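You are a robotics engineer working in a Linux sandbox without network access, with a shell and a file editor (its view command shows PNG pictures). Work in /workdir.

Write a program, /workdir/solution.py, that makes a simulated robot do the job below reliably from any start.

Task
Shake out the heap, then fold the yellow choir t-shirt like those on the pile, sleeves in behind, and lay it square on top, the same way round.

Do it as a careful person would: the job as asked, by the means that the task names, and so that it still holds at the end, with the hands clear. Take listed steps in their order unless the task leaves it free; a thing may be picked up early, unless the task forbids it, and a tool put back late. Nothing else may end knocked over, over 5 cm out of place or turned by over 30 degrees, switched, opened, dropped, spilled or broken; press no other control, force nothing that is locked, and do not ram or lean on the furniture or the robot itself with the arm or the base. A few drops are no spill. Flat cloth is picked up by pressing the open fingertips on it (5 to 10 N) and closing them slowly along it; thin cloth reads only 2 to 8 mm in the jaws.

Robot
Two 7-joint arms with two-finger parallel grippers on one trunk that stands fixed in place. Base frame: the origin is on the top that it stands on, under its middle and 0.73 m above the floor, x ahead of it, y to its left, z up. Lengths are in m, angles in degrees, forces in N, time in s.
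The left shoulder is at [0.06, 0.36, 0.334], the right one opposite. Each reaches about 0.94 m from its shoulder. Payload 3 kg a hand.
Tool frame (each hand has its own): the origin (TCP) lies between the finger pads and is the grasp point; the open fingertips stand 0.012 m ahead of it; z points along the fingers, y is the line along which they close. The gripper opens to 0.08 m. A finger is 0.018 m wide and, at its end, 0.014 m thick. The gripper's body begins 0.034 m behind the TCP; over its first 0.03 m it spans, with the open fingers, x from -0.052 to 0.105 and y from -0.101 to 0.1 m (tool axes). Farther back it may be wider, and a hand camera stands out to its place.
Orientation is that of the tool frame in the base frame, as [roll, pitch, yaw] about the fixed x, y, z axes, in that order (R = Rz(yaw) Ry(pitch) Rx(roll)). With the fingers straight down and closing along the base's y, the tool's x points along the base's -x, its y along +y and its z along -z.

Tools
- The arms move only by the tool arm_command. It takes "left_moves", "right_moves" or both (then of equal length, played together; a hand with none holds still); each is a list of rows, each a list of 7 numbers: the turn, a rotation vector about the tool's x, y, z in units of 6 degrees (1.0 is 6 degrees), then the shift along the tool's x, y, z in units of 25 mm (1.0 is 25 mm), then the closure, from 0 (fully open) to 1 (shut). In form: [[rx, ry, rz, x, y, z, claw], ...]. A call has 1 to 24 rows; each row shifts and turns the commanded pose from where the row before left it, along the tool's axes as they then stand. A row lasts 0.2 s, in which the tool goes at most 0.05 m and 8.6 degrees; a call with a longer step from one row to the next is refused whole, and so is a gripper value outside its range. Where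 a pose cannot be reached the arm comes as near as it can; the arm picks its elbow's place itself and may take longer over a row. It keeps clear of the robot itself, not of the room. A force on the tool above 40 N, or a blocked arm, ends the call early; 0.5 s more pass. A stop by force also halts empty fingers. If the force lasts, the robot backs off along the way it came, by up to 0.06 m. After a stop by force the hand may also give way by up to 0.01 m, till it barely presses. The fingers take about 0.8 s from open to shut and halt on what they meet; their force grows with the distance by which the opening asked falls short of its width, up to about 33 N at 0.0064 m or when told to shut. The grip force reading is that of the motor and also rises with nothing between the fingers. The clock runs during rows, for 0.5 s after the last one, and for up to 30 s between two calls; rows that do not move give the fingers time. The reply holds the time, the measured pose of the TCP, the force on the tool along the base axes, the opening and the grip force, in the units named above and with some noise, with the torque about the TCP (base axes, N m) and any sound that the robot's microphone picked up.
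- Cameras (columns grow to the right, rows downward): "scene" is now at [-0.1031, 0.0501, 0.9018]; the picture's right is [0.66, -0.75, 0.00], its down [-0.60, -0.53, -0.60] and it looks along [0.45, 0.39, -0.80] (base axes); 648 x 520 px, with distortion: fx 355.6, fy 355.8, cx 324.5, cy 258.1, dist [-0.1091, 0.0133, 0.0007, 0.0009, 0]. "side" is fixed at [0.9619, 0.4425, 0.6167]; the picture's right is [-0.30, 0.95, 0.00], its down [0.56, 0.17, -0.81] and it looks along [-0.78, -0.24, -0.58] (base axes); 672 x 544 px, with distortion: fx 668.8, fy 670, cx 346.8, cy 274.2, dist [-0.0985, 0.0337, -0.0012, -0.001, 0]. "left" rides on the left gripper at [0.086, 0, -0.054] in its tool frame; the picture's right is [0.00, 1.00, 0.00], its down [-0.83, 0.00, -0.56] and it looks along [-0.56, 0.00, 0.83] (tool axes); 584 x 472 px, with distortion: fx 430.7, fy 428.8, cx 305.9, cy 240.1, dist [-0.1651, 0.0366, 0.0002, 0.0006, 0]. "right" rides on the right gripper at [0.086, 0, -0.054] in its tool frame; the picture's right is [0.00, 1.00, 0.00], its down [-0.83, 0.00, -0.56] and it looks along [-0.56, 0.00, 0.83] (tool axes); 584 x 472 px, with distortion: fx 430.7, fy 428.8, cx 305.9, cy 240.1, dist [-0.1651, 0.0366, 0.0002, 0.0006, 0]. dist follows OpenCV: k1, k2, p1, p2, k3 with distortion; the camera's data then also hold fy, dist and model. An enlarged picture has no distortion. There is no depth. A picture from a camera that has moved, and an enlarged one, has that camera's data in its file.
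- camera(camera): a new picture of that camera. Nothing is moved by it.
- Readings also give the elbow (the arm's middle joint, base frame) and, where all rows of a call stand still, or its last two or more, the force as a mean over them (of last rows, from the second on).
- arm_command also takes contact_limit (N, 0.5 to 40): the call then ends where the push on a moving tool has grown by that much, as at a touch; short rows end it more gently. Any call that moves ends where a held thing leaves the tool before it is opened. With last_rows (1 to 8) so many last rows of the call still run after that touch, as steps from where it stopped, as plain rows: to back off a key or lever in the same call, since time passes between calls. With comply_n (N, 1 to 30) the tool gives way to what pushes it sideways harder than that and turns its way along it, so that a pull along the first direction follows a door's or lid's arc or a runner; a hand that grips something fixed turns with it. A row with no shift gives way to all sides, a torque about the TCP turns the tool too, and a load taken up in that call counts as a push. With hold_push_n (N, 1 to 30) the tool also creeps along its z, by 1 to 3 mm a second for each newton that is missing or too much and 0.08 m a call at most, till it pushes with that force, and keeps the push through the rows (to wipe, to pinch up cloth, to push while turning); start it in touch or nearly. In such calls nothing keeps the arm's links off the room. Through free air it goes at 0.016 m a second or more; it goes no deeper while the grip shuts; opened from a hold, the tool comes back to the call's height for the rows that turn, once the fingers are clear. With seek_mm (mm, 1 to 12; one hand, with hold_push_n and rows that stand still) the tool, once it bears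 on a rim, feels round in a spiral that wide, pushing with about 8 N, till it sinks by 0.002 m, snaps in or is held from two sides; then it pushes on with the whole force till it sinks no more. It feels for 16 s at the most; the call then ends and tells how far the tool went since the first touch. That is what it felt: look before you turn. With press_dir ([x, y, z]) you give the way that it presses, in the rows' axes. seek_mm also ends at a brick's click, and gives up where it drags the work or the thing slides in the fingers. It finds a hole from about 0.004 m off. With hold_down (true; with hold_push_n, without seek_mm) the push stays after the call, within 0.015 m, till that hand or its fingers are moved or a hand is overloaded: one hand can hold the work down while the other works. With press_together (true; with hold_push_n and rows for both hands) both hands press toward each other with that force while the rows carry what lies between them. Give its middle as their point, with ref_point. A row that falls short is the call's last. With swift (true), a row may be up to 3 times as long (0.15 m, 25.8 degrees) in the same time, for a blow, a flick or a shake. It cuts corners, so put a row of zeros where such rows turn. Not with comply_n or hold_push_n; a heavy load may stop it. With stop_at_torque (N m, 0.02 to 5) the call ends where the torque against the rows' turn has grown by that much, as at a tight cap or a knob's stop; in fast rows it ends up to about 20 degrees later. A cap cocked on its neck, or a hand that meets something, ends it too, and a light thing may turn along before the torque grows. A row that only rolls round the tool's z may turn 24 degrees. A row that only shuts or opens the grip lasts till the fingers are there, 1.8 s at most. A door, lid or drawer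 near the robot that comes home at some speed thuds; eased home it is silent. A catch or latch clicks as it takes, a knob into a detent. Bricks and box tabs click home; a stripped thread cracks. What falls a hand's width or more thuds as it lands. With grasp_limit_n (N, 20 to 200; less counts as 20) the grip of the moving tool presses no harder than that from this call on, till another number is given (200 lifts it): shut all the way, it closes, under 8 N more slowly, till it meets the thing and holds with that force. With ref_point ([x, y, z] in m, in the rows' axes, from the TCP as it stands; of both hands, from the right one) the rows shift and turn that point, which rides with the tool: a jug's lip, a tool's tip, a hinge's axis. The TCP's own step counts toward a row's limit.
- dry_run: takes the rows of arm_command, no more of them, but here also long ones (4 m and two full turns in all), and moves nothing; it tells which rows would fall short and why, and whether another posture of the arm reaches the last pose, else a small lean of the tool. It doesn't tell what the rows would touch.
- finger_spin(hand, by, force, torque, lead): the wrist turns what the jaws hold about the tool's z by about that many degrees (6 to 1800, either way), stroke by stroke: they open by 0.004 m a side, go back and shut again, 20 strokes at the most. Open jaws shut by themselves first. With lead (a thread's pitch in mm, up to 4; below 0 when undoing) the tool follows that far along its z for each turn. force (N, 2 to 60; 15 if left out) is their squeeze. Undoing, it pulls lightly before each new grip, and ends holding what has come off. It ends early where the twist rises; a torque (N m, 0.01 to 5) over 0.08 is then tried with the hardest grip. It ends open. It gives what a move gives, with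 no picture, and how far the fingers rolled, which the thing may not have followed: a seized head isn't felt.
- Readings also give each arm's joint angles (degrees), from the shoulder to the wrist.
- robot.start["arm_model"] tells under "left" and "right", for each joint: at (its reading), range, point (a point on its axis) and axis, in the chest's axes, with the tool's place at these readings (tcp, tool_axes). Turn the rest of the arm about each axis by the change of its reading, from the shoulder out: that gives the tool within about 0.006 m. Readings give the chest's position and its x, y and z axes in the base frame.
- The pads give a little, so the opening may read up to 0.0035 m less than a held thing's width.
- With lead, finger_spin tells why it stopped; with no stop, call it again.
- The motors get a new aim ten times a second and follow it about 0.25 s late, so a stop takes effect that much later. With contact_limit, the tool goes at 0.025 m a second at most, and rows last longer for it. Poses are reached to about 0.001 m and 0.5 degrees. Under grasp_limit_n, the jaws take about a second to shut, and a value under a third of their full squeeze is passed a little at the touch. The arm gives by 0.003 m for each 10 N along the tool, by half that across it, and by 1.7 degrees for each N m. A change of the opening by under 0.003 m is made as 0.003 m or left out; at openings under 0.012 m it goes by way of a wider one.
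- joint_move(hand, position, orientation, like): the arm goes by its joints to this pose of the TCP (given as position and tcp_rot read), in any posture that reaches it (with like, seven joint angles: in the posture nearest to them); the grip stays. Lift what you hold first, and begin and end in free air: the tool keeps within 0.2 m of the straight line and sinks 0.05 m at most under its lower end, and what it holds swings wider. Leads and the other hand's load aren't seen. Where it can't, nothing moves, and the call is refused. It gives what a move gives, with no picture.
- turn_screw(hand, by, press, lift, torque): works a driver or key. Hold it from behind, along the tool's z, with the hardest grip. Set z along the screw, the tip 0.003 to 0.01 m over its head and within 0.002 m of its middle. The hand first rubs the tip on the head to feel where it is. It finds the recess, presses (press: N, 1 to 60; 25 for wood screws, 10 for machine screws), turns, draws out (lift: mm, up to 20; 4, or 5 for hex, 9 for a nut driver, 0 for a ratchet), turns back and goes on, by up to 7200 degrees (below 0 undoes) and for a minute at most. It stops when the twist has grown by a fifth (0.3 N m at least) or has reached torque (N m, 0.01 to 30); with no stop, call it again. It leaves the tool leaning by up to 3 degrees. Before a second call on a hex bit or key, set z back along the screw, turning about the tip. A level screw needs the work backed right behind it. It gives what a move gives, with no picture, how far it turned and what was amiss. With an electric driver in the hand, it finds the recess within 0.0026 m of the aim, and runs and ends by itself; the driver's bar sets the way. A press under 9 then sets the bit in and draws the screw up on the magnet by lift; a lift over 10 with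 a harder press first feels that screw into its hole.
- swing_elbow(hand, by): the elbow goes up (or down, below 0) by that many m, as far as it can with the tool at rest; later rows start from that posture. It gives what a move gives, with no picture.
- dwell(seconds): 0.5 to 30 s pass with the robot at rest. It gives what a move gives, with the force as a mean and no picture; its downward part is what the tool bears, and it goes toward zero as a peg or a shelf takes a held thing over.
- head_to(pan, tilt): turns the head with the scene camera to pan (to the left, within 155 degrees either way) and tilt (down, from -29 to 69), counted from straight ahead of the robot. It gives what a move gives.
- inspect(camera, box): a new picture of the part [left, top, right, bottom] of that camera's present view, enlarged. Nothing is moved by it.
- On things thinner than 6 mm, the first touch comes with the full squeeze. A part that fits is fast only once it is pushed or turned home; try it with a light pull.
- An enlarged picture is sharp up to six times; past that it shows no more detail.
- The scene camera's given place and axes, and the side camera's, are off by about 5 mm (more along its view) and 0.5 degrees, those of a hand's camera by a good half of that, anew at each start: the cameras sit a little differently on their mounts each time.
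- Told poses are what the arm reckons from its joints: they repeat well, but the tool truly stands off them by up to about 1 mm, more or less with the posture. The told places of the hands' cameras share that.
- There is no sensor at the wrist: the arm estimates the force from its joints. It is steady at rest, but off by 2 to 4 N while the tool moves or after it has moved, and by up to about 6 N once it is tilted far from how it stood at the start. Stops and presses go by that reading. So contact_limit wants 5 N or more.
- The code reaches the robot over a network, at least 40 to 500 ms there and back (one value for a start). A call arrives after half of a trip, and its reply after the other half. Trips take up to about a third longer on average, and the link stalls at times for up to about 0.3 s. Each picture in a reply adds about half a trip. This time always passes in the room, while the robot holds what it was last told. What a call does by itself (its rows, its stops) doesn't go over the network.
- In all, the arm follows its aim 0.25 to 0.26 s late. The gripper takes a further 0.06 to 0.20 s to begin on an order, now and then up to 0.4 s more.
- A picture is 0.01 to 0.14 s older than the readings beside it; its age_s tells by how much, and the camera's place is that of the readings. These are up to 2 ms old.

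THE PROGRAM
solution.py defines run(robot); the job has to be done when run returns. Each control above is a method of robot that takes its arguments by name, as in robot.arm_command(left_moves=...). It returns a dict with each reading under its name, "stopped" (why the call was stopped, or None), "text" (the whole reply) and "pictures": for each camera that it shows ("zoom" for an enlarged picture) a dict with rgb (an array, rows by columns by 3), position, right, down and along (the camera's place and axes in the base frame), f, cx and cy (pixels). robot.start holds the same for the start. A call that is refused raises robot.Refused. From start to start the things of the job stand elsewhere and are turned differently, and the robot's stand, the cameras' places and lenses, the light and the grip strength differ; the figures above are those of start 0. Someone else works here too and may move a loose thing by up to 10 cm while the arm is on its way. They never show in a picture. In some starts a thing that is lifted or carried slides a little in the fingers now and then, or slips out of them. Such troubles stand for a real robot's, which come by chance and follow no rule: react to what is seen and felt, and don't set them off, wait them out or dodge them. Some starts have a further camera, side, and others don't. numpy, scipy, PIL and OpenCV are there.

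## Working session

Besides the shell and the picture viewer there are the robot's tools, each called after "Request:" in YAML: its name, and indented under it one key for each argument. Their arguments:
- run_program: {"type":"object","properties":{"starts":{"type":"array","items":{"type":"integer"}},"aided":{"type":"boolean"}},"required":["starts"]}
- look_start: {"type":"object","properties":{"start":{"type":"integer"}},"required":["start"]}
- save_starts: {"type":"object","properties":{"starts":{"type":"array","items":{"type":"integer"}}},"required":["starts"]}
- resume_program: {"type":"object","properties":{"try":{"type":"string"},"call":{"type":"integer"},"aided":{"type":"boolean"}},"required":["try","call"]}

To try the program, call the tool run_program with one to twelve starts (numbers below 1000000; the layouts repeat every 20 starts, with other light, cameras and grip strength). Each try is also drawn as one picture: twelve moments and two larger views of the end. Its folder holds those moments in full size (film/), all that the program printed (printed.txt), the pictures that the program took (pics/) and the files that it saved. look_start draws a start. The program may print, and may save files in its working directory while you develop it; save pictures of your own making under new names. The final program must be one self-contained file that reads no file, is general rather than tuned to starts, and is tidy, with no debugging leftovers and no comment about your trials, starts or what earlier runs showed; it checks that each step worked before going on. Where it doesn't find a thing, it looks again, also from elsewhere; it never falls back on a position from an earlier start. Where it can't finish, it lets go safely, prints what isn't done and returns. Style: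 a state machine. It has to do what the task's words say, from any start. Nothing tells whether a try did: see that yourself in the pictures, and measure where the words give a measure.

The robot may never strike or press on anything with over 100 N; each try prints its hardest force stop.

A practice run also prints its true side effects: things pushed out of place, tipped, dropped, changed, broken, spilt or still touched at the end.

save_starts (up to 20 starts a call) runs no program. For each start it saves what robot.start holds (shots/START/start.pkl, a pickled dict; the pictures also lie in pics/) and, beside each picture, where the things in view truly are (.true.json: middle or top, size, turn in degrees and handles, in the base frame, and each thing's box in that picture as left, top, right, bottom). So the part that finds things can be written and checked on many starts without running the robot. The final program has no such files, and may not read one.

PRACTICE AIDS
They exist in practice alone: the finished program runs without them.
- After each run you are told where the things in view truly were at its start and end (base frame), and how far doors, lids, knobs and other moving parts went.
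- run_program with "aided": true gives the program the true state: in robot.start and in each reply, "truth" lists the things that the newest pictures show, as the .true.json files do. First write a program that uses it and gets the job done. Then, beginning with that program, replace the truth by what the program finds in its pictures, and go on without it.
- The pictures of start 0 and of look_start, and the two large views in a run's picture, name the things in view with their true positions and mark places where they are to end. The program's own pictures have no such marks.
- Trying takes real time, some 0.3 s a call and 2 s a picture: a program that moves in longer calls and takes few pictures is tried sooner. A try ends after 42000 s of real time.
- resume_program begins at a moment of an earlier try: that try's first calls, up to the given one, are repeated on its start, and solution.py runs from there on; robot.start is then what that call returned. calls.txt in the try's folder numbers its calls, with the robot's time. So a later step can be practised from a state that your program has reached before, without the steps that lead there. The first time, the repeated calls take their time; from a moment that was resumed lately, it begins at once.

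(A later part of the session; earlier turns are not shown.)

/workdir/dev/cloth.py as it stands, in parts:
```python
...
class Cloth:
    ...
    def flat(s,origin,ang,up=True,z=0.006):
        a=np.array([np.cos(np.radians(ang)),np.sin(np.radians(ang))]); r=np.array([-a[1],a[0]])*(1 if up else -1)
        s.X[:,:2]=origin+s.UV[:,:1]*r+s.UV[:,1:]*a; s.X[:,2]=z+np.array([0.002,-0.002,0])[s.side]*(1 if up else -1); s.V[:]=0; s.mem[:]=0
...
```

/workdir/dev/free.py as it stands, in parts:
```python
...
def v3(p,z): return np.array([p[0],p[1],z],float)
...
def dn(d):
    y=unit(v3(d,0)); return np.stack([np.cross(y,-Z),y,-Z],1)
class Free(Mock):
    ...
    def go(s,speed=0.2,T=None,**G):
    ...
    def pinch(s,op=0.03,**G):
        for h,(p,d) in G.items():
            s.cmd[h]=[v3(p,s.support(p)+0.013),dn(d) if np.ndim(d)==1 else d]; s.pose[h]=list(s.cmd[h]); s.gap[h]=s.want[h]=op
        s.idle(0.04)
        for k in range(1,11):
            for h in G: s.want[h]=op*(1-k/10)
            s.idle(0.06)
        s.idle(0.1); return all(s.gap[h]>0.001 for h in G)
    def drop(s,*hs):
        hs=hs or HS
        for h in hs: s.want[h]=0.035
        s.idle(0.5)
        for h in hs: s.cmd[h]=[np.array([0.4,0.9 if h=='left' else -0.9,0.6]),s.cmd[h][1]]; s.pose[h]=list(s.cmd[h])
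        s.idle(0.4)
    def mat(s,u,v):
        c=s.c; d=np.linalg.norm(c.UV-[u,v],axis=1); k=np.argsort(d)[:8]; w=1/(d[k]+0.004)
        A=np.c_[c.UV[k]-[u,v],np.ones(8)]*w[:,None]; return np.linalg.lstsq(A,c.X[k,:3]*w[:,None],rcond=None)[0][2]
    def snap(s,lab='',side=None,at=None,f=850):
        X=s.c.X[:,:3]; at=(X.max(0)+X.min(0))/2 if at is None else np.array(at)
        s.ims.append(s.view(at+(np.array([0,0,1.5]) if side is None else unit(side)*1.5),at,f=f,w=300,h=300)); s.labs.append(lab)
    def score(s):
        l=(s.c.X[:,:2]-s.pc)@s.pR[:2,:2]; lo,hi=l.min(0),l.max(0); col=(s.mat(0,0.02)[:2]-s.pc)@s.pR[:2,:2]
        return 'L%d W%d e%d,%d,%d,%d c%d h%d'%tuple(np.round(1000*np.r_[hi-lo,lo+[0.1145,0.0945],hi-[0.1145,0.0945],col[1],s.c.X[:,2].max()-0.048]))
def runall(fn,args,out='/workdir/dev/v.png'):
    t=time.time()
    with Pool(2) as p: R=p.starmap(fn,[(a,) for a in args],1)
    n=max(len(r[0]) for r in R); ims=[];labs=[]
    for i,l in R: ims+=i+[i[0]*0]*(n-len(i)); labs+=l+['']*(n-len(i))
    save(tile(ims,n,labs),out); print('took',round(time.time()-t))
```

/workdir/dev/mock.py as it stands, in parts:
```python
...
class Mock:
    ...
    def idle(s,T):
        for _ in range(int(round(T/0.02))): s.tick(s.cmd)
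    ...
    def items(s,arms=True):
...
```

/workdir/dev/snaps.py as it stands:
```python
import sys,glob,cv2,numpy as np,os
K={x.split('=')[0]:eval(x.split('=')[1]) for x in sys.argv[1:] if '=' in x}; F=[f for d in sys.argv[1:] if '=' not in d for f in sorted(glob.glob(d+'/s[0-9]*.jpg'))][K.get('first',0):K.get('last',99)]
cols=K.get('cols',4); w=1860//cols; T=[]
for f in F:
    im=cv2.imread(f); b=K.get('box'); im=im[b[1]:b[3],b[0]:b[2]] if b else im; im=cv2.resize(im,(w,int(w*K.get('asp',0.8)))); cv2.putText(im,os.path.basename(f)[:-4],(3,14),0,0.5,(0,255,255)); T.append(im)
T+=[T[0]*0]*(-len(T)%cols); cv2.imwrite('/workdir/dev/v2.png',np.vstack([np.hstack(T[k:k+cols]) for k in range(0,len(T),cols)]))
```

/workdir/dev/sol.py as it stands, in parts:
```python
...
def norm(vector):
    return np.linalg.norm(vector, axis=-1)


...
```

```bash
cd /workdir; cat dev/mock.py; cat shots/0/pics/*scene*.true.json | head -c 3000
```

```text
import sys; sys.path.insert(0,'/workdir/dev')
import pickle, json, numpy as np, os
from kin import *
from render import *
import collide
class Refused(Exception): pass
def rz(a): return Rot.from_euler('z',a,degrees=True).as_matrix()
TABLE=box([0.1475,0.16,-0.05],[0.3975,0.72,0.05],rad=0.012,mu=0.7)
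class Mock:
    Refused=Refused
    def __init__(s,n,seed=0,layers='auto',heap=True,ik=True,slip=0.0,tmu=0.6,film=None,**kw):
        s.rng=np.random.default_rng(seed*100+n); s.layers=layers; s.useik=ik; s.slip=slip; s.film=film; s.frames=[]
        s.S=S=pickle.load(open(f'/workdir/shots/{n%20}/start.pkl','rb'))
        s.T=json.load(open(f'/workdir/shots/{n%20}/pics/000_scene.true.json'))['things']
        s.pile=[t for t in s.T if t['name'].startswith('folded')][0]; s.pc=np.array(s.pile['centre'][:2]); s.pR=rz(s.pile['yaw']-90)
        s.arm={h:Arm(h,S) for h in ('left','right')}; s.t=0; s.c=Cloth(**kw); s.tex=texture(s.rng)
        s.cmd={h:list(a.fk(a.q)[:2]) for h,a in s.arm.items()}; s.pose={h:list(v) for h,v in s.cmd.items()}
        s.gap={h:0.08 for h in s.arm}; s.want=dict(s.gap); s.held={h:None for h in s.arm}; s.F={h:0 for h in s.arm}; s.headpos=list(S['head pan, tilt']); s.quiet=0
        tb=TABLE.copy(); tb[0,3]=tmu
        s.OB=[box([*s.pc,0.0],[0.108,0.09,0.048],s.pR,rad=0.014,mu=0.6),box([*s.pc,-0.014],[0.135,0.11,0.02],s.pR,rad=0.005,mu=0.5),
              box([0.045,0.36,0.1],[0.085,0.075,0.2],rad=0.06),box([0.045,-0.36,0.1],[0.085,0.075,0.2],rad=0.06),tb]
        s.err=(s.rng.normal(size=3)*0.003,Rot.from_rotvec(s.rng.normal(size=3)*np.radians(0.3)).as_matrix()); s.gain=s.rng.uniform(0.75,1.1)
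        s.warn=[]
        if heap: s.makeheap(n,seed)
        else: s.c.flat([0.33,0.0],-90)
        s.start=None
    def begin(s):
        s.t=0; s.start=s.rep(); s.start['arm_model']=s.S['arm_model']; s.start['pictures']={k:s.pic(k) for k in ('scene','left','right')}; return s
    def makeheap(s,n,seed):
        c=s.c; k=(n+7*seed)%24; f=f'/workdir/dev/heaps/{k}_{c.n}.npy'
        if not os.path.exists(f):
            r=np.random.default_rng(k); c.flat([0,0.2],-90,up=k%2); big=[box([0,0,-0.05],[2,2,0.05],rad=0.012,mu=0.8)]
            g=np.linalg.norm(c.UV-c.UV[r.integers(c.n)],axis=1)<0.025; c.W[g]=0
            for v,T in (([0,0,0.4],1.2),([0,0,0],1.2),([0,0,-0.3],1.4)): c.D[g,:3]=v; c.run(int(T*250),big)
            c.W[:]=1; c.run(250,big); os.makedirs(os.path.dirname(f),exist_ok=True); np.save(f,c.X)
        X=np.load(f); X[:,:2]-=(X[:,:2].max(0)+X[:,:2].min(0))/2; X[:,:3]=X[:,:3]@rz(s.rng.uniform(0,360)).T
        X[:,:2]+=[min(0.425,0.54-X[:,0].max()),max(0.47,s.pc[1]+0.12-X[:,1].min())]; c.X[:]=X; c.V[:]=0; c.mem[:]=0; c.run(100,s.OB)
    def support(s,p):
        l=(np.array(p[:2])-s.pc)@s.pR[:2,:2]
        return 0.048 if abs(l[0])<0.115 and abs(l[1])<0.097 else 0.006 if abs(l[0])<0.14 and abs(l[1])<0.115 else 0.0 if p[0]<0.552 else -1
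    def topmap(s,res=0.002):
        X=s.c.X; return rast(np.stack([X[:,0]/res,(X[:,1]+0.7)/res],1),X[:,2]+1,s.c.T,400,800)
    def grab(s,h):
        c=s.c; p,R=s.pose[h]; g=s.gap[h]; l=(c.X[:,:3]-p)@R
        pressed=s.F[h]>0.5; zmax=0.03 if pressed else 0.013
        k=(abs(l[:,0])<0.0145)&(abs(l[:,1])<g/2+0.005)&(l[:,2]<zmax)&(l[:,2]>-0.035)&(c.W>0.5)
        Z,ID,_=s.topmap(); at=lambda P:Z[((P[...,1]+0.7)/0.002+0.5).astype(int).clip(0,799),(P[...,0]/0.002+0.5).astype(int).clip(0,399)]
        on=[at(p+R@[0,sg*(g/2+0.005),0.012])>0 for sg in(1,-1)]
        if pressed and not any(on) and not at(p+R@[0,0,0.012])>0: k[:]=False
        if pressed and k.any() and (s.layers=='top' or s.layers=='auto' and all(on)):
            vis=at(c.X)-1<c.X[:,2]+0.0012
            if (k&vis).any(): k&=vis
        k=np.flatnonzero(k)
        if len(k):
            uv=c.UV[k]; groups=len({(c.side[j]==0,)+tuple(np.round(c.UV[j]-uv[0],1)) for j in k})
            s.held[h]=dict(k=k,l=l[k],g=g,pressed=pressed,thick=0.0019*min(4,max(1,round(len(k)/3.5))),f=0,tent=min(g/2,0.02))
        else: s.held[h]=dict(k=k,thick=0.0)
    def tick(s,poses,n8=5):
        c=s.c; dt=n8*8*c.dt; s.t+=dt; active=False; OB=[]
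        for h in s.arm:
            p,R=poses[h]; p=p.copy(); zs=s.support(p)+0.003+max((R@[x,y,0.012])[2]*-1 for x in(-0.009,0.009) for y in(-s.gap[h]/2-0.007,s.gap[h]/2+0.007))
            s.F[h]=max(0,(zs+0.0003-p[2])*3300); p[2]=max(p[2],zs); vel=(p-s.pose[h][0])/dt; s.pose[h]=[p,R]
            H=s.held[h]
            if s.want[h]<s.gap[h]-0.0015 and H is None and s.gap[h]>0.008: s.grab(h); H=s.held[h]
            lo=H['thick'] if H else 0; g0=s.gap[h]; s.gap[h]=max(lo,g0+np.clip(s.want[h]-g0,-0.1*dt,0.1*dt))
            if H and (s.gap[h]>g0+1e-5 and s.gap[h]>0.006 or len(H['k'])==0 and s.gap[h]>0.001 and abs(s.want[h]-s.gap[h])<1e-4 or len(H['k']) and s.gap[h]>0.012 and np.linalg.norm(vel)>0.05):
                c.W[H['k']]=1; s.held[h]=H=None; active=True
            if H and len(H['k']) and s.slip and np.linalg.norm(vel)>0.1 and p[2]>0.1 and s.rng.random()<s.slip*dt:
                c.W[H['k']]=1; H.update(k=H['k'][:0],thick=0.0); s.say('slip',h)
            if H and len(H['k']):
                H['f']=f=max(H['f'],1-(s.gap[h]-lo)/max(H['g']-lo,1e-4)); l=H['l'].copy(); y=l[:,1].copy(); q=1-0.85*f
                l[:,1]=np.clip(y,-H['g']/2,H['g']/2)*q+(y-np.clip(y,-H['g']/2,H['g']/2))
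                if H['pressed']: l[:,2]-=np.maximum(H['tent']-abs(y)*H['tent']/(H['g']/2),0)*np.sqrt(1-q*q)*0.9
                c.W[H['k']]=0; c.D[H['k'],:3]=(p+l@R.T-c.X[H['k'],:3])/dt; active|=abs(c.D[H['k']]).max()>0.002
                e=np.isin(c.E,H['k']).sum(1)==1; st=np.linalg.norm(c.X[c.E[e,0]]-c.X[c.E[e,1]],axis=1)/c.EL[e]
                if f>0.95 and len(st) and np.sort(st)[-2:].mean()>1.5:
                    s.say('overstretch',h,round(st.max(),2)); c.W[H['k']]=1; H.update(k=H['k'][:0],thick=0.0)
            cen=p+R@[0.0265,0,-0.064]
            if np.abs(c.X[:,:3]-cen).max(1).min()<0.11: OB.append(box(cen,[0.06,0.085,0.03],R,rad=0.025,mu=0.2,vel=vel)); active|=np.linalg.norm(vel)>0.002
            low=min((p+R@[x,y,-0.034])[2]-s.support(p+R@[x,y,-0.034]) for x in(-0.052,0.105) for y in(-0.1,0.1))
            if low<0: s.say('body hits',h,round(low,3))
        s.quiet=0 if active or np.percentile(abs(c.V),99)>0.012 else s.quiet+dt
        if s.quiet<0.3: c.run(n8,OB+s.OB)
        if s.film and s.t>=len(s.frames)*s.film: s.frames.append((s.t,c.X.copy(),{h:(v[0].copy(),v[1].copy(),s.gap[h]) for h,v in s.pose.items()}))
    def say(s,*a):
        if not s.warn or s.warn[-1][1][:2]!=a[:2] or s.t-s.warn[-1][0]>2: print('   !! t=%.1f'%s.t,*a); s.warn.append((s.t,a))
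    def idle(s,T):
        for _ in range(int(round(T/0.02))): s.tick(s.cmd)
    def truth(s):
        X=s.c.X[:,:3]; K=X[s.c.keys].round(3).tolist(); Z,_,_=s.topmap()
        return [dict(name='yellow choir t-shirt',centre=X.mean(0).round(3).tolist(),top_z=float(X[:,2].max()),own_corners=K[:4],neck=K[4],lies_open=round(float((Z>0).sum()*4e-6/0.1485),2))]+[t for t in s.T if not t['name'].startswith('yellow')]
    def rep(s,stopped=None,text=''):
        r={'stopped':stopped,'time_s':round(s.t,1),'text':text,'pictures':{},'truth':s.truth(),'head pan, tilt':s.headpos}
        for h,a in s.arm.items():
            p,M=s.pose[h]
            r.update({h+'_position':p.round(4).tolist(),h+'_tcp_rot':Rot.from_matrix(M).as_euler('xyz',degrees=True).round(1).tolist(),h+'_finger_gap':round(float(s.gap[h]),4),h+'_contact_force':[0,0,round(float(s.F[h]),1)],h+'_elbow':a.fk(a.q)[2][3].round(3).tolist(),h+'_joint angles':np.degrees(a.q).round(1).tolist()})
        return r
    def arm_command(s,left_moves=None,right_moves=None,swift=False,contact_limit=None,hold_push_n=None,**kw):
        k=3 if swift else 1; M={h:r for h,r in (('left',left_moves),('right',right_moves)) if r}; n=len(next(iter(M.values()))); text=''
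        assert all(len(r)==n for r in M.values()) and 1<=n<=24
        for rows in M.values():
            for r in rows: assert (np.linalg.norm(r[:3])*6<=8.6*k+1e-6 or np.linalg.norm(r[:2])<1e-6 and abs(r[2])<=4) and np.linalg.norm(r[3:6])*0.025<=0.05*k+1e-6 and 0<=r[6]<=1,r
        s.idle(0.1); sm={h:list(v) for h,v in s.cmd.items()}; stopped=None; g0=dict(s.gap); w0=dict(s.want)
        def follow(goal):
            for h in sm:
                sm[h]=[sm[h][0]+(goal[h][0]-sm[h][0])*0.22,sm[h][1]@Rot.from_rotvec(Rot.from_matrix(sm[h][1].T@goal[h][1]).as_rotvec()*0.22).as_matrix()]
            s.tick(sm)
        for j in range(n):
            old={h:list(v) for h,v in s.cmd.items()}; q0={h:a.q.copy() for h,a in s.arm.items()}
            for h,rows in M.items():
                r=np.array(rows[j]); p,R=s.cmd[h]; s.cmd[h]=[p+R@r[3:6]*0.025,R@Rot.from_rotvec(np.radians(r[:3]*6)).as_matrix()]; s.want[h]=0.08*(1-r[6])
                if hold_push_n: s.cmd[h][0][2]=s.support(p)+0.013
                if s.useik:
                    a=s.arm[h]; a.q,e,er,P=a.ik(*s.cmd[h])
                    if e>0.004 or er>2: s.say('reach',h,s.cmd[h][0].round(3),round(e,3),round(er,1),np.degrees(a.q).round(0))
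            if s.useik: s.vet()
            m=int(10*max(1,max(np.degrees(abs(a.q-q0[h])).max() for h,a in s.arm.items())/(30 if swift else 14)))
            for u in range(1,m+1):
                follow({h:[old[h][0]+(s.cmd[h][0]-old[h][0])*u/m,old[h][1]@Rot.from_rotvec(Rot.from_matrix(old[h][1].T@s.cmd[h][1]).as_rotvec()*u/m).as_matrix()] for h in old})
                if contact_limit and max(s.F.values())>contact_limit*0.5: stopped='contact'; break
            if max(s.F.values())>40: s.say('force',s.F)
            if any(g0[h]>0.001 and s.gap[h]<0.0005 and s.want[h]<0.001 and g0[h]<0.012 and w0[h]<0.001 for h in s.arm): stopped='the held thing left the tool'
            if stopped: s.cmd={h:list(v) for h,v in sm.items()}; break
        for _ in range(25): follow(s.cmd)
        s.idle(0.1); return s.rep(stopped,text)
    def joint_move(s,hand,position,orientation,like):
        a=s.arm[hand]; q0=a.q; q1=a.ik(np.array(position),Rot.from_euler('xyz',orientation,degrees=True).as_matrix(),q=np.radians(like),it=80)[0]
        for u in np.linspace(0,1,80):
            a.q=q0+(q1-q0)*u; s.cmd[hand]=list(a.fk(a.q)[:2]); s.tick(s.cmd)
            if int(u*80)%8==0: s.vet('joint')
        s.idle(0.6); return s.rep()
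    def vet(s,tag=''):
        d,which=collide.clearance(s.arm['left'],s.arm['right'])
        if d<0: s.say('arms meet',tag,round(d,3),which,s.cmd['left'][0].round(2),s.cmd['right'][0].round(2))
        for h,a in s.arm.items():
            w,sh=collide.room(a); o=collide.own(a)[0]
            if min(w-0.02,sh-0.05,o-0.02)<0: s.say('room/own',h,tag,np.round([w,sh,o],3),s.cmd[h][0].round(2),np.degrees(a.q).round())
    def swing_elbow(s,**k): return s.rep()
    def dry_run(s,**k): return s.rep()
    def dwell(s,seconds): s.idle(seconds); return s.rep()
    def head_to(s,pan,tilt): s.idle(1.7); s.headpos=[pan,tilt]; return s.rep()
    def camdata(s,name):
        d={k:v for k,v in s.S['pictures'][name].items() if k!='rgb'}
        if name=='scene':
            pan,t=s.headpos; t=np.radians(t); R=rz(pan); al=np.array([np.cos(t),0,-np.sin(t)]); dn=np.array([-np.sin(t),0,-np.cos(t)])
            d.update(position=R@(np.array([0.0632,0,-0.0014]))+[-0.15,0,0.90],right=R@[0,-1,0],down=R@dn,along=R@al)
        else:
            p,R=s.pose[name]; d.update(position=p+R@[0.086,0,-0.054],right=R[:,1].copy(),down=R@[-0.829,0,-0.559],along=R@[-0.559,0,0.829])
        return d
    def items(s,arms=True):
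        c=s.c; V,T,U=clothmesh(c); it=[(V,T,U,True),(*gridmesh([-0.25,-0.56,0],[0.795,0,0],[0,1.44,0],20,36),(0.16,0.27,0.2),False)]
        it+=[(*boxmesh([*s.pc,0.003],[0.135,0.11,0.003],s.pR),(0.75,0.6,0.38),True),(*boxmesh([*s.pc+s.pR[:2,0]*0.004,0.026],[0.102,0.089,0.021],s.pR),(0.74,0.60,0.19),True)]
        V,T=gridmesh([-0.108,-0.089,0.048],[0.216,0,0],[0,0.178,0],4,4); it.append((V@s.pR.T+[*s.pc,0],T,(V[:,[1,0]]+[-TU0,0.118])/TR,True))
        it+=[(*capsule([0.2,-0.34,-0.03],[0.2,-0.40,-0.03],0.07),(0.6,0.27,0.08),True),(*capsule([0,0,0],[-0.15,0,0.8],0.03),(0.3,0.3,0.33),False),(*boxmesh([0.05,0,0.02],[0.05,0.027,0.02]),(0.4,0.4,0.45),False)]
        for h,a in s.arm.items():
            p,R=s.pose[h]
            if s.useik and arms: it+=[(*capsule(*k),(0.8,0.8,0.78),False) for k in collide.capsules(a)[:-3]]
            it+=[(*boxmesh(p+R@[0,sg*(s.gap[h]/2+0.007),-0.012],[0.009,0.007,0.024],R),(0.1,0.1,0.1),True) for sg in(1,-1)]
            if arms: it+=[(*boxmesh(p+R@[0,0,-0.067],[0.035,0.1,0.033],R),(0.8,0.8,0.78),False),(*boxmesh(p+R@[0.07,0,-0.08],[0.03,0.022,0.016],R),(0.2,0.2,0.2),False)]
        return it
    def pic(s,name,box=None):
        d=s.camdata(name); h,w=s.S['pictures'][name]['rgb'].shape[:2]
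        if box:
            k=min(w/(box[2]-box[0]),h/(box[3]-box[1])); u=cv2.undistortPoints(np.array([[[(box[0]+box[2])/2,(box[1]+box[3])/2]]],float),np.array([[d['f'],0,d['cx']],[0,d['fy'],d['cy']],[0,0,1]]),d['dist'])[0,0]
            f=d['f']*k*0.957; d.update(f=f,cx=w/2-u[0]*f,cy=h/2-u[1]*f); d.pop('dist'); d.pop('fy')
        t=dict(d); e=1 if name=='scene' else 0.5; E=s.err[1] if name=='scene' else np.eye(3)
        t.update(position=d['position']+s.err[0]*e,**{k:E@d[k] for k in('right','down','along')})
        d['rgb']=render(t,w,h,s.items(),s.tex,s.rng,s.gain); return d
    def camera(s,camera):
        s.idle(0.1); p=s.pic(camera); s.idle(0.15); r=s.rep(); r['pictures']={camera:p}; return r
    def inspect(s,camera,box):
        s.idle(0.1); p=s.pic(camera,box); s.idle(0.15); r=s.rep(); r['pictures']={'zoom':p}; return r
    def view(s,eye=(0.33,-0.1,1.5),at=(0.33,-0.1,0),f=850,w=400,h=340,arms=False):
        al=np.subtract(at,eye); al=al/np.linalg.norm(al); r=np.array([0,-1.,0]) if al[2]<-0.99 else np.cross(al,[0,0,1]); r/=np.linalg.norm(r)
        return render(dict(position=np.array(eye),along=al,right=r,down=np.cross(al,r),f=f,cx=w/2,cy=h/2),w,h,s.items(arms),s.tex,s.rng)
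{"time_s": 0.0, "things": [{"name": "yellow choir t-shirt", "centre": [0.422, 0.481, 0.03], "corners": [[0.322, 0.481, 0.016], [0.429, 0.365, 0.01], [0.525, 0.458, 0.002], [0.435, 0.575, 0.011]], "top_z": 0.09, "own_corners": [[0.432, 0.512, 0.002], [0.444, 0.454, 0.002], [0.433, 0.37, 0.001], [0.373, 0.517, 0.001]], "lies_open": 0.2, "neck": [0.415, 0.463, 0.052], "box": [302, 229, 367, 276]}, {"name": "folded choir t-shirt", "centre": [0.306, 0.203, 0.037], "size": [0.189, 0.229, 0.021], "yaw": 95.0, "tilt": 0, "foot_top_z": [0.027, 0.048], "box": [336, 286, 427, 374]}, {"name": "folded choir t-shirt", "centre": [0.303, 0.199, 0.016], "size": [0.189, 0.229, 0.021], "yaw": 93.0, "tilt": 0, "foot_top_z": [0.004, 0.028], "box": [337, 320, 428, 376]}, {"name": "shirt board", "centre": [0.307, 0.202, 0.003], "size": [0.22, 0.27, 0.006], "yaw": 94.0, "tilt": 0, "foot_top_z": [0.0, 0.006], "box": [320, 280, 441, 398]}]}
```

```bash
cd /workdir; python3 dev/snaps.py runs/015_start0 cols=3 first=4; cat runs/015_start0/printed.txt | head -30; ls runs/015_start0/pics; ls -la runs/015_start0/film.png
```

```text
Done: the shirt lies folded on the pile.
082_zoom.json
082_zoom.png
083_zoom.json
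083_zoom.png
086_left.json
086_left.png
087_right.json
087_right.png
092_side.json
092_side.png
095_side.json
095_side.png
097_side.json
097_side.png
099_side.json
099_side.png
106_left.json
106_left.png
107_zoom.json
107_zoom.png
111_left.json
111_left.png
112_right.json
112_right.png
120_side.json
120_side.png
122_side.json
122_side.png
125_side.json
125_side.png
127_side.json
127_side.png
129_side.json
129_side.png
131_side.json
131_side.png
139_left.json
139_left.png
-rw-r--r-- 1 agent agent 1108080 Jan  1  1970 runs/015_start0/film.png
```

View /workdir/runs/015_start0/film.png

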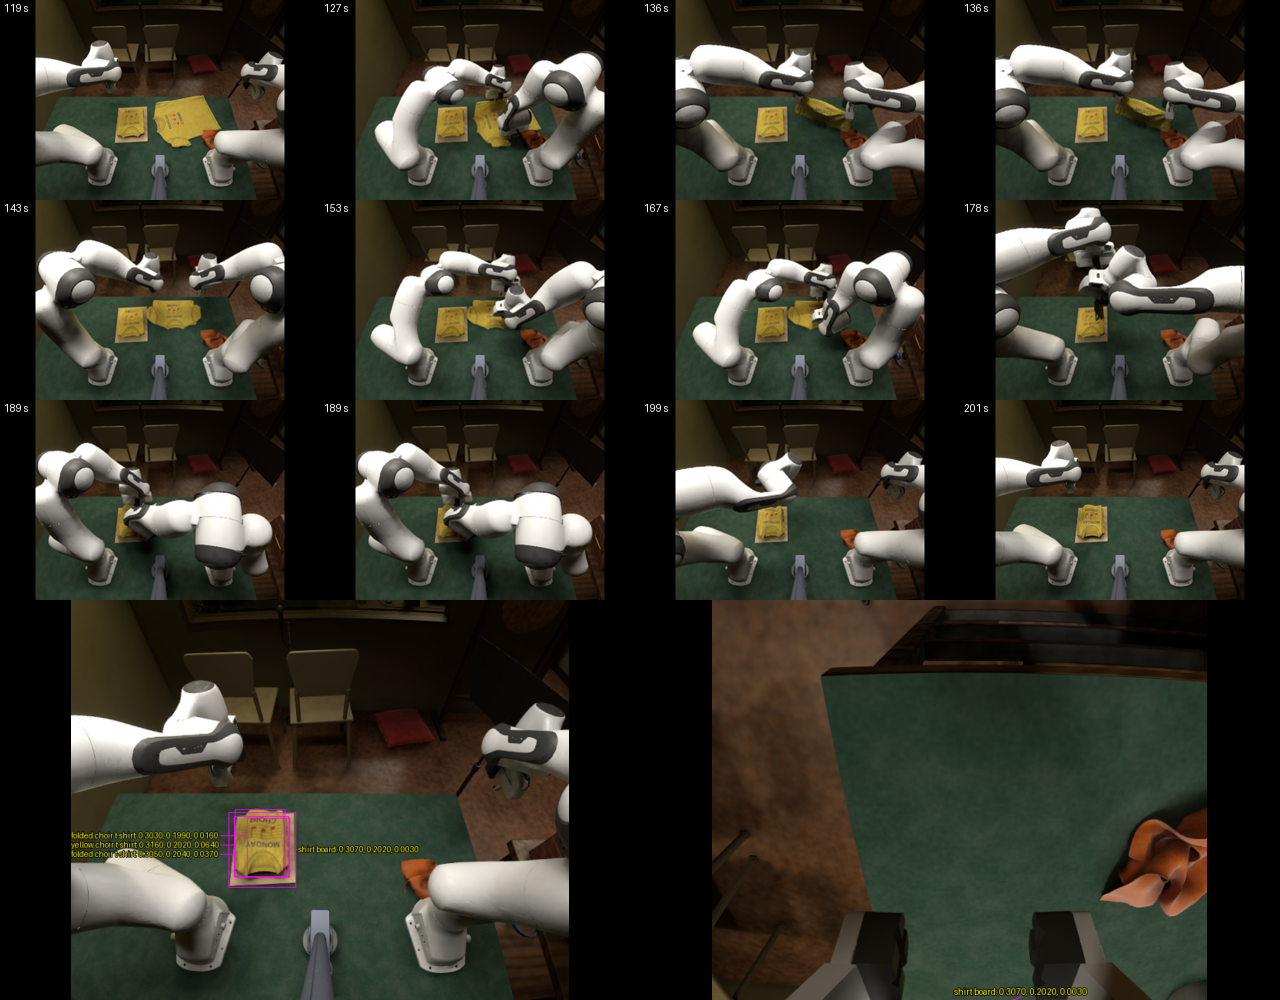

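View /workdir/dev/v2.png

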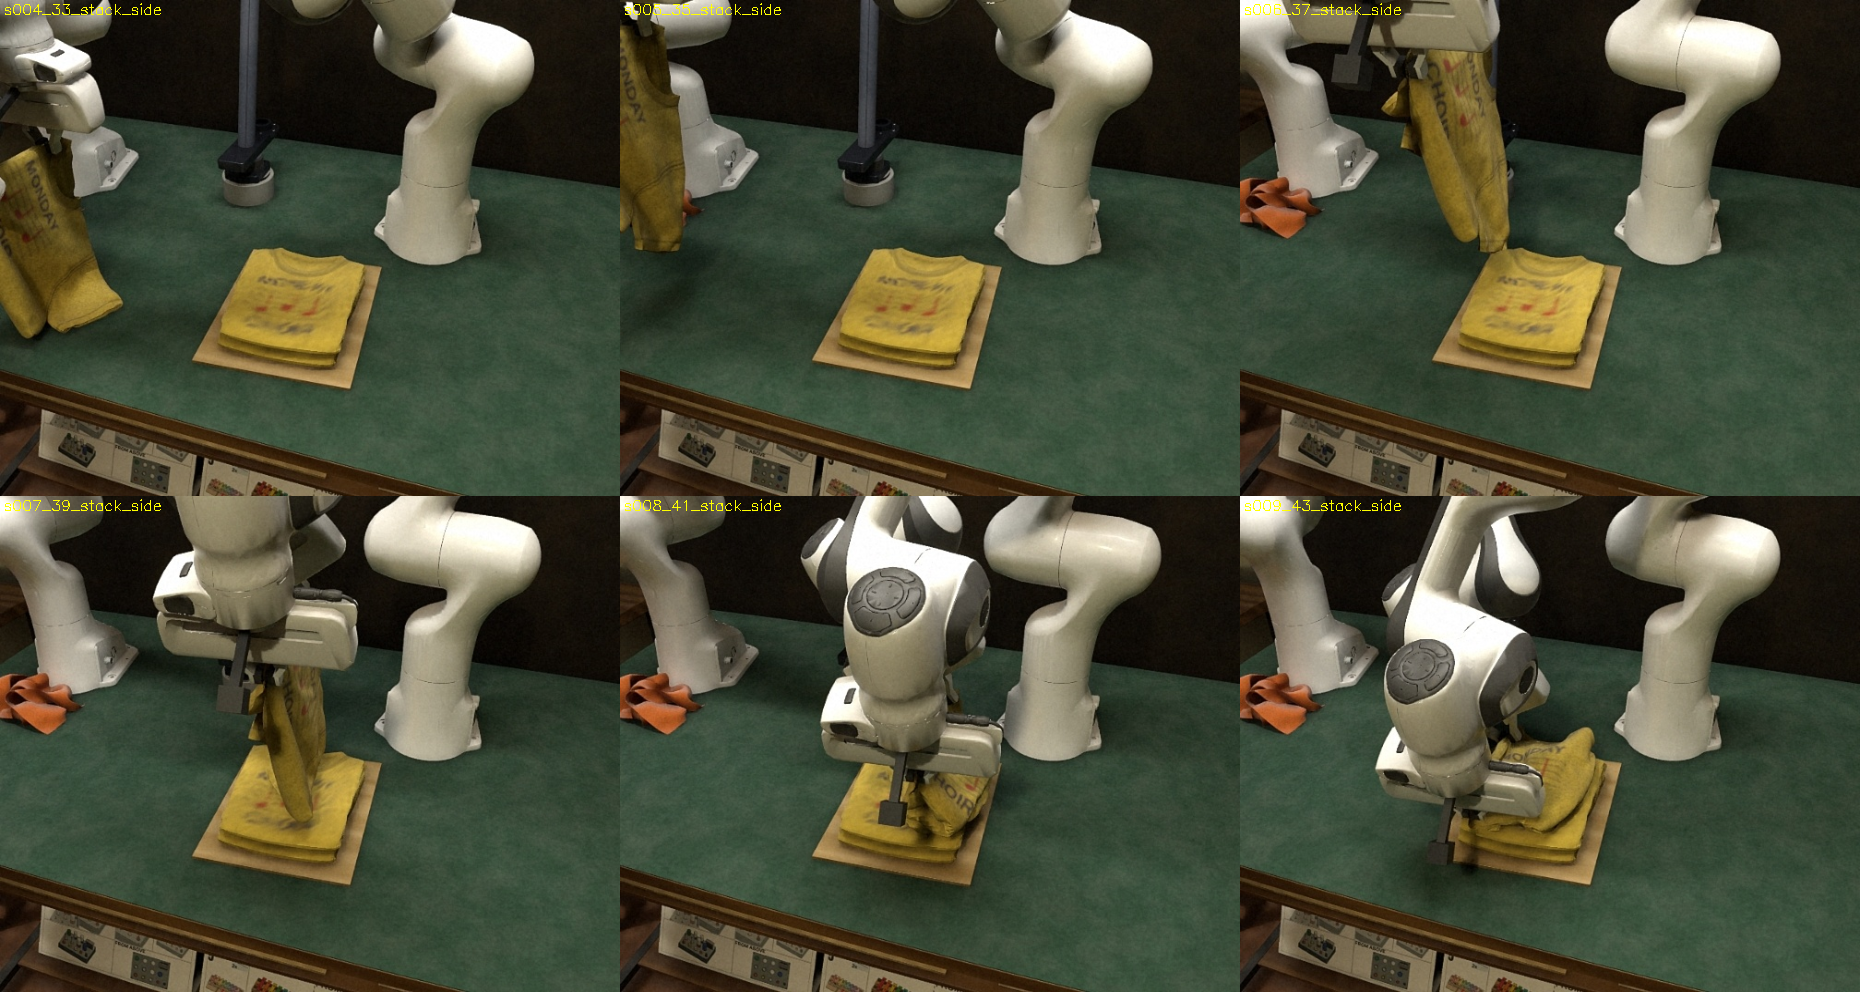

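View /workdir/runs/015_start0/pics/139_left.png

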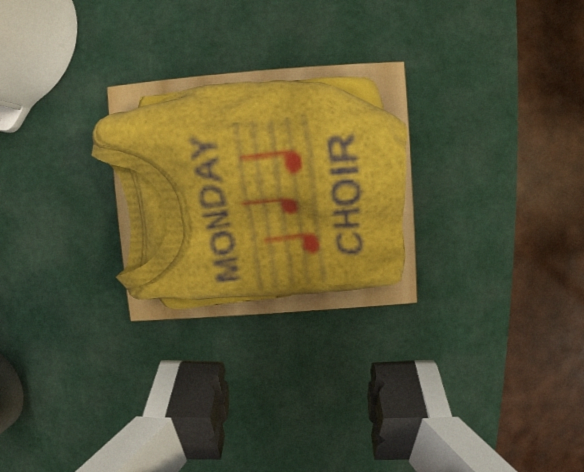

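View /workdir/runs/015_start0/pics/082_zoom.png

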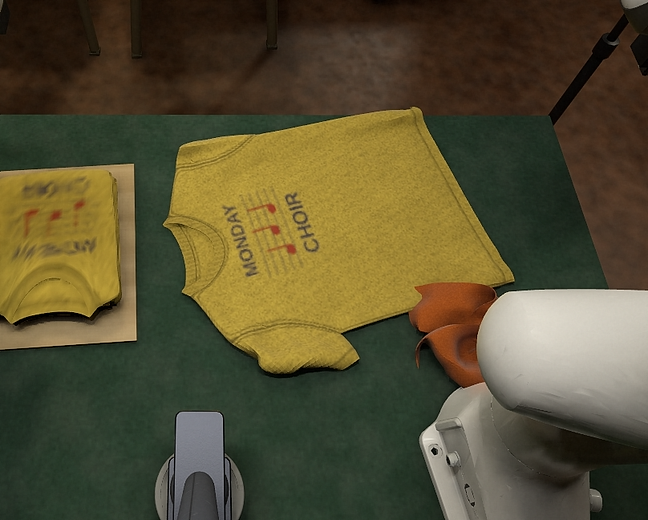

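View /workdir/runs/015_start0/pics/107_zoom.png

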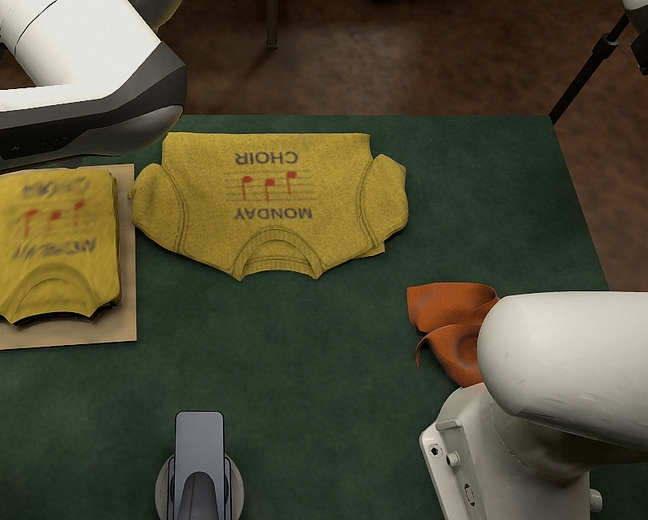

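```bash
cd /workdir/dev; cat e6.py keval.py kbot.py collide.py; cat lg.sh lg.py
```

```text
Z = np.array([0, 0, 1.0])
def v3(p, z): return np.array([p[0], p[1], z], float)
def unit(v): return np.asarray(v, float) / np.linalg.norm(v)
def lean(d, ang): return Rot.from_rotvec(np.cross(Z, unit(v3(d, 0))) * np.radians(ang))
def run(robot):
    b = Bot(robot); rng = np.random.default_rng(int(robot.start["left_position"][0] * 1e4))
    def sync(): b.cmd = {h: (b.mpos(h), b.mrot(h)) for h in HANDS}
    b.go(left=([0.40, 0.2, 0.35], down(-90), 1.0), right=([0.40, -0.25, 0.35], down(90), 1.0))
    out = []; t0 = time.time()
    for k in range(30):
        if time.time() - t0 > 480: break
        if k < 18:
            c = np.array([rng.uniform(0.3, 0.42), rng.uniform(-0.22, -0.05), rng.uniform(0.06, 0.12)]); phi = rng.uniform(15, 130)
            tl, tr = rng.choice([0, 10, 20, 20], 2); il = 0
        else:
            c = np.array([rng.uniform(0.2, 0.48), rng.uniform(0.16, 0.24), 0]); c[2] = np.interp(c[0], [0.2, 0.48], [0.3, 0.11]); phi = rng.uniform(70, 108)
            tl, tr = rng.choice([0, 10, 20]), rng.choice([10, 20, 30]); il = np.interp(c[0], [0.2, 0.36], [42, 0])
        e = np.array([np.cos(np.radians(phi)), np.sin(np.radians(phi)), 0])
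        RL = lean([1, 0], il) * lean(e, tl) * down(phi - 180); RR = lean(e, -tr) * down(phi)
        near = np.linalg.norm((c - e * 0.1)[:2] - [0.06, -0.36])
        if near < 0.27: continue
        a = 0.1 if k >= 18 else 0.13
        b.go(step=0.12, turn=22, kw=dict(swift=True), left=(c + e * a, RL), right=(c - e * (0.3 - a), RR)); sync()
        rep = b.go(step=0.02, left=(c + e * 0.04, RL), right=(c - e * 0.04, RR), hold=1); sync()
        d = float(np.linalg.norm(b.mpos("left") - b.mpos("right")))
        txt = [l for l in rep["text"].split("\n") if "reach" in l or "short" in l]
        log("PROBE", k, c, round(phi), tl, tr, round(il), "d=%.3f" % d, rep["stopped"], txt, rep["time_s"])
        out.append(dict(k=k, c=c, phi=phi, tl=tl, tr=tr, il=il, d=d, txt=txt, read={k: v for k, v in rep.items() if k not in ("pictures", "truth")}))
        pickle.dump(out, open("probes.pkl", "wb"))
        b.go(step=0.12, turn=22, kw=dict(swift=True), left=(b.pos("left") + e * 0.05 + Z * 0.03 + Z * 0.1 * (k == 17), None), right=(b.pos("right") - e * 0.08 + Z * 0.03 + Z * 0.1 * (k == 17), None)); sync()
from kbot import *
from multiprocessing import Pool
class FakeView:
    height=0.003; area=0.1; points=np.zeros((1,2)); cloth=np.array([True])
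    def edge(self,p,o,span=0): return p
def one(n):
    sol=loadsol(); b=KBot(n); job=sol.Job(b); arms=job.arms; job.pile=sol.Frame(*pile_of(n)); job.table_edge=0.545; job.view=FakeView(); R={}
    arms.shake=lambda n:None; job.aimed=lambda p:p; job.close_up=lambda *a:None; job.look=lambda *a:True; job.seen=lambda *a:1; job.fit_halved=lambda:0.232; sol.find_pile=lambda *a:(job.pile,1)
    def step(name,f): f(); R[name]=b.report()
    step('park0',arms.park); job.holds={'left':sol.SHOULDER_HOLD,'right':sol.HEM_HOLD}; job.print_up=False
    step('inward',job.lay); step('park1',arms.park); flat=job.flat_frame(); job.shirt=sol.Frame(flat.at((0.028,0)),flat.angle); job.view.tip=lambda o,near,r=0:(near+0.013*o,0); job.print_up=True
    step('side',job.take_side); step('outward',job.lay); step('park2',arms.park); job.shirt=flat
    step('halve',job.halve); step('fold',job.take_fold); step('stack',job.stack); step('park3',lambda:(arms.park(),job.look_at_pile(0),arms.park()))
    return n,R
if __name__=='__main__':
    N=eval(sys.argv[1]) if len(sys.argv)>1 else range(20)
    with Pool(2) as p: R=p.map(one,N)
    table(R)
    if len(sys.argv)>2:
        for n,r in R: print(n,np.round(pile_of(n)[0],2),pile_of(n)[1],*[f"|{s}: "+' '.join(f"{k} {v*(1000 if k in('meet','own','wall','shelf','err') else 1):.0f}" if k!='why' else str(v) for k,v in r[s].items()) for s in sys.argv[2:]])
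import sys,os; os.environ['OPENBLAS_NUM_THREADS']='1'; sys.path.insert(0,'/workdir/dev')
from kin import *
import collide, json, importlib.util
class Refused(Exception): pass
class KBot:
    Refused=Refused
    def __init__(s,n=0):
        S=pickle.load(open(f'/workdir/shots/{n}/start.pkl','rb')); s.S=S
        s.arm={h:Arm(h,S) for h in ('left','right')}; s.cmd={h:list(a.fk(a.q)[:2]) for h,a in s.arm.items()}; s.t=0; s.reset(); s.start=s.rep(); s.start['arm_model']=S['arm_model']
    def reset(s): s.m=dict(meet=9,own=9,wall=9,shelf=9,err=0,rate=0,l3=0,r3=0,jm=0); s.why={}
    def rep(s):
        r={'stopped':None,'time_s':s.t,'text':''}
        for h,a in s.arm.items():
            p,M=s.cmd[h]; r.update({h+'_position':p.tolist(),h+'_tcp_rot':Rot.from_matrix(M).as_euler('xyz',degrees=True).tolist(),h+'_finger_gap':0.018,h+'_contact_force':[0,0,0],h+'_joint angles':np.degrees(a.q).tolist(),h+'_elbow':a.fk(a.q)[2][3].tolist()})
        return r
    def arm_command(s,left_moves=None,right_moves=None,**k):
        M={h:r for h,r in (('left',left_moves),('right',right_moves)) if r}; m=s.m
        for j in range(len(next(iter(M.values())))):
            s.t+=0.2
            for h,rows in M.items():
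                r=np.array(rows[j]); p,R=s.cmd[h]; s.cmd[h]=[p+R@r[3:6]*0.025,R@Rot.from_rotvec(np.radians(r[:3]*6)).as_matrix()]
                a=s.arm[h]; q0=a.q; a.q,e,er,P=a.ik(*s.cmd[h]); m['err']=max(m['err'],e+er*0.002); m['rate']=max(m['rate'],np.degrees(abs(a.q-q0)).max())
                w,sh=collide.room(a); m['wall']=min(m['wall'],w); m['shelf']=min(m['shelf'],sh); m['own']=min(m['own'],collide.own(a)[0]); m[h[0]+'3']=max(m[h[0]+'3'],np.degrees(a.q[2]),key=abs)
            d,w=collide.clearance(s.arm['left'],s.arm['right'])
            if d<m['meet']: m['meet']=d; s.why=w
        s.t+=0.7; return s.rep()
    def joint_move(s,hand,like,position,orientation):
        s.cmd[hand]=[np.array(position),Rot.from_euler('xyz',orientation,degrees=True).as_matrix()]; m=s.m
        a=s.arm[hand]; q0=a.q; q1=a.ik(*s.cmd[hand],q=np.radians(like),it=80)[0]; s.m['jm']+=1; s.t+=2.5
        for u in np.linspace(0,1,12):
            a.q=q0+(q1-q0)*u; w,sh=collide.room(a); m['wall']=min(m['wall'],w); m['shelf']=min(m['shelf'],sh); m['own']=min(m['own'],collide.own(a)[0]); d,w=collide.clearance(s.arm['left'],s.arm['right'])
            if d<m['meet']: m['meet']=d; s.why=w
        if os.environ.get('V'): print(hand,np.round(like),np.degrees(q1).round())
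        return s.rep()
    def head_to(s,**k): return s.rep()
    def report(s):
        r=dict(s.m,why=s.why); s.reset(); return r
def loadsol(path='/workdir/dev/sol.py'):
    sp=importlib.util.spec_from_file_location('sol',path); sol=importlib.util.module_from_spec(sp); sp.loader.exec_module(sol); return sol
def pile_of(n):
    p=[t for t in json.load(open(f'/workdir/shots/{n}/pics/000_scene.true.json'))['things'] if t['name'].startswith('folded')][0]; return p['centre'][:2],p['yaw']-90
def table(R):
    for name in R[0][1]:
        row=f'{name:9s}'
        for k,f in (('meet',min),('own',min),('wall',min),('shelf',min),('err',max),('rate',max),('l3',max),('r3',max)):
            v,n,w=f(((r[name][k],n,r[name]['why']) for n,r in R),key=lambda e:abs(e[0]) if k[1]=='3' else e[0]); row+=f" {k} {v*(1000 if k[1]!='3' and k!='rate' else 1):4.0f}@{n:<2d}"+(str(w).replace(' ','') if k=='meet' else '')
        print(row,'jm',sum(r[name]['jm'] for n,r in R))
import numpy as np
def capsules(a,q=None):
    x,M,P,A=a.fk(a.q if q is None else q); sh,el,wr=P[0],P[3],P[4]; sg=-1 if a.h=='left' else 1
    fa=A[4]*np.sign(A[4]@(wr-el)); side=A[5]*sg; fl=x-M[:,2]*0.10; top=x-M[:,2]*0.235
    return [([*sh[:2],0.05],sh,0.065),(sh-A[1]*0.055,sh+A[1]*0.055,0.062),(sh,P[2],0.06),(el-A[3]*0.05,el+A[3]*0.05,0.06),(wr-fa*0.38,wr-fa*0.2,0.058),
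            (wr-fa*0.2+side*0.04,wr+side*0.07,0.045),(wr,top,0.05),(top,fl,0.045),(x-M[:,2]*0.065-M[:,1]*0.07,x-M[:,2]*0.065+M[:,1]*0.07,0.04),(x-M[:,2]*0.065,x-M[:,2]*0.065+M[:,0]*0.08,0.03),(x,x-M[:,2]*0.04,0.015)]
U=np.linspace(0,1,7)[:,None]
def balls(C): return np.array([np.array(a)*(1-U)+np.array(b)*U for a,b,r in C]),np.array([r for a,b,r in C])
def clearance(l,r,margin=0.022):
    A,ra=balls(capsules(l)); B,rb=balls(capsules(r))
    D=np.linalg.norm(A[:,None,:,None]-B[None,:,None],axis=-1).min((2,3))-ra[:,None]-rb-margin
    return D.min(),tuple(int(v) for v in np.unravel_index(D.argmin(),D.shape))
def own(a):
    A,r=balls(capsules(a)); D=np.linalg.norm(A[:2,None,:,None]-A[None,5:,None],axis=-1).min((2,3))-r[:2,None]-r[5:]
    return D.min(),tuple(int(v) for v in np.unravel_index(D.argmin(),D.shape))
def room(a):
    x,M,P,A=a.fk(a.q); E=np.array([P[3]+A[3]*0.05,P[3]-A[3]*0.05,P[2],P[2]*0.3+P[0]*0.7]); sh=np.linalg.norm(np.maximum(np.maximum([-0.3,-1.5,0.45]-E,E-[-0.06,-0.69,0.62]),0),axis=1).min()-0.06
    return E[:,0].min()+0.25-0.06,sh
#!/bin/sh
grep -v "    truth" "$1/log.txt" | sed -E 's/ e-?[0-9.]+,-?[0-9.]+//g; s/ truth \[\[.*//' | cut -c1-${2:-200}
import sys,re
for f in sys.argv[1:]:
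    print('==',f)
    for l in open(f):
        l=l.rstrip()
        if ' own ' in l: continue
        m=re.match(r'\[(.*?)\] t=(\S+) real=(\S+) stop=(.*?) \| l p=\[(.*?)\] F=\[(.*?)\] gap=(\S+) ex=(\S+) \| r p=\[(.*?)\] F=\[(.*?)\] gap=(\S+) ex=(\S+)',l)
        if m:
            g=m.groups(); z=lambda s:s.split(',')[2].strip()
            print(f"{g[0]} {g[1]} L z{z(g[4])} F{z(g[5])} g{float(g[6])*1000:.1f} R z{z(g[8])} F{z(g[9])} g{float(g[10])*1000:.1f}",end='; ')
        else: print('\n'+l[:260])
    print()
```

```bash
cd /workdir/dev; cat > e7.py <<'EOF'
from free import *
def F(o,ang):
    a=np.array([np.cos(np.radians(ang)),np.sin(np.radians(ang))]); r=np.array([-a[1],a[0]]); return (lambda u,v,z=None:(np.array(o)+u*r+v*a) if z is None else v3(np.array(o)+u*r+v*a,z)),r,a
def planA(bend):
    s=Free(0,wide=True,layers='all',bend=bend); s.c.flat([0.25,-0.10],0); s.idle(0.3); P,r,a=F([0.25,-0.10],0)
    s.c.flat([0.25,-0.13],0); P,r,a=F([0.25,-0.13],0); s.idle(0.2)
    s.pinch(left=(P(0.146,0.232),a),right=(P(-0.146,0.232),a))
    s.go(**{h:[P(g*0.146,0.232,0.25),P(g*0.146,0.012,0.25),P(g*0.146,0.022,0.215),P(g*0.146,0.11,0.15),P(g*0.146,0.232,0.028)] for h,g in zip(HS,(1,-1))}); s.drop(); s.snap('halved')
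    s.pinch(0.046,left=(P(-0.075,0.219),r),right=(P(-0.075,0.04),r))
    Q,r2,a2=F(s.pc,s.pile['yaw']-90)
    s.go(left=P(-0.075,0.219,0.4),right=P(-0.075,0.04,0.4))
    W={h:[(Q(u,v,0.048+z),dn(r2)) for u,z in ((-0.1,0.36),)] for h,v in (('left',0.103),('right',-0.076))}; s.go(**W)
    W={h:[Q(u,v,0.048+z) for u,z in ((-0.09,0.33),(0.065,0.165),(0.015,0.082),(-0.06,0.025))] for h,v in (('left',0.103),('right',-0.076))}; s.go(0.13,**W)
    s.drop(); s.snap(s.score(),f=1300); s.snap('side',side=[0.7,0.25,0.6],f=1300); s.snap('side',side=[-0.7,0.25,0.4],f=1300)
    return s.ims,s.labs
def planB(arg):
    bend,U,path=arg
    s=Free(0,layers='all',bend=bend); o=[0.33,0.03]; s.c.flat(o,-78); s.idle(0.3); P,r,a=F(o,-78)
    V={'left':0.034,'right':0.43}
    s.pinch(0.04,**{h:(P(U,v),r) for h,v in V.items()})
    def both(way,sp=0.2): s.go(sp,**{h:[P(u,v,z) for u,z in way] for h,v in V.items()})
    P,r,a=F([0.35,0.03],-78)
    both([(0.06,0.40)],0.3); both([(-0.245,0.36),(-0.23,0.28),(-0.09,0.17),(U,0.028)]); s.drop(); s.snap('far')
    m=s.mat(-U,0.034); n=s.mat(-U,0.43)
    s.pinch(0.04,left=(m[:2],r),right=(n[:2],r))
    both(path[:2]); s.snap('up',side=[0.1,-1,0.3]); both(path[2:4]); s.snap('mid',side=[0.1,-1,0.3]);both(path[4:]); s.drop(); s.snap('near')
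    m=s.mat(U-0.011,0.232); n=s.mat(-U+0.011,0.232); half=np.linalg.norm(m[:2]-n[:2])/2; c=(m[:2]+n[:2])/2
    s.pinch(0.04,left=(m[:2],a),right=(n[:2],a)); ang=s.pile['yaw']-90; Q,r2,a2=F(s.pc,ang)
    def at(c,ang,z):
        f,r,a=F(c,ang); return {'left':(f(half,0,z),dn(a)),'right':(f(-half,0,z),dn(a))}
    def go2(L,sp=0.2): s.go(sp,**{h:[l[h] for l in L] for h in HS})
    go2([at(c,-78,0.3)]); go2([at(c+(Q(0,-0.11)-c)*k,-78+(ang+78)*k,0.3) for k in (0.25,0.5,0.75,1)]); s.snap('hang',side=[0.1,-1,0.3])
    go2([at(Q(0,v),ang,0.048+z) for v,z in ((-0.11,0.215),(-0.01,0.15),(0.108,0.03))],0.15)
    s.drop(); s.snap(s.score(),f=1300); s.snap('side',side=[0.7,0.25,0.6],f=1300)
    return s.ims,s.labs
def f(a): return planA(a[1]) if a[0]=='A' else planB(a[1:])
if __name__=='__main__':
    p1=[(-0.05,0.1),(0.06,0.168),(0.02,0.125),(-0.01,0.075),(-0.082,0.025)]
    runall(f,[('A',0.015),('A',0.022),('B',0.015,0.088,p1),('B',0.022,0.088,p1)])
EOF
python3 e7.py
```

```text
took 37
```

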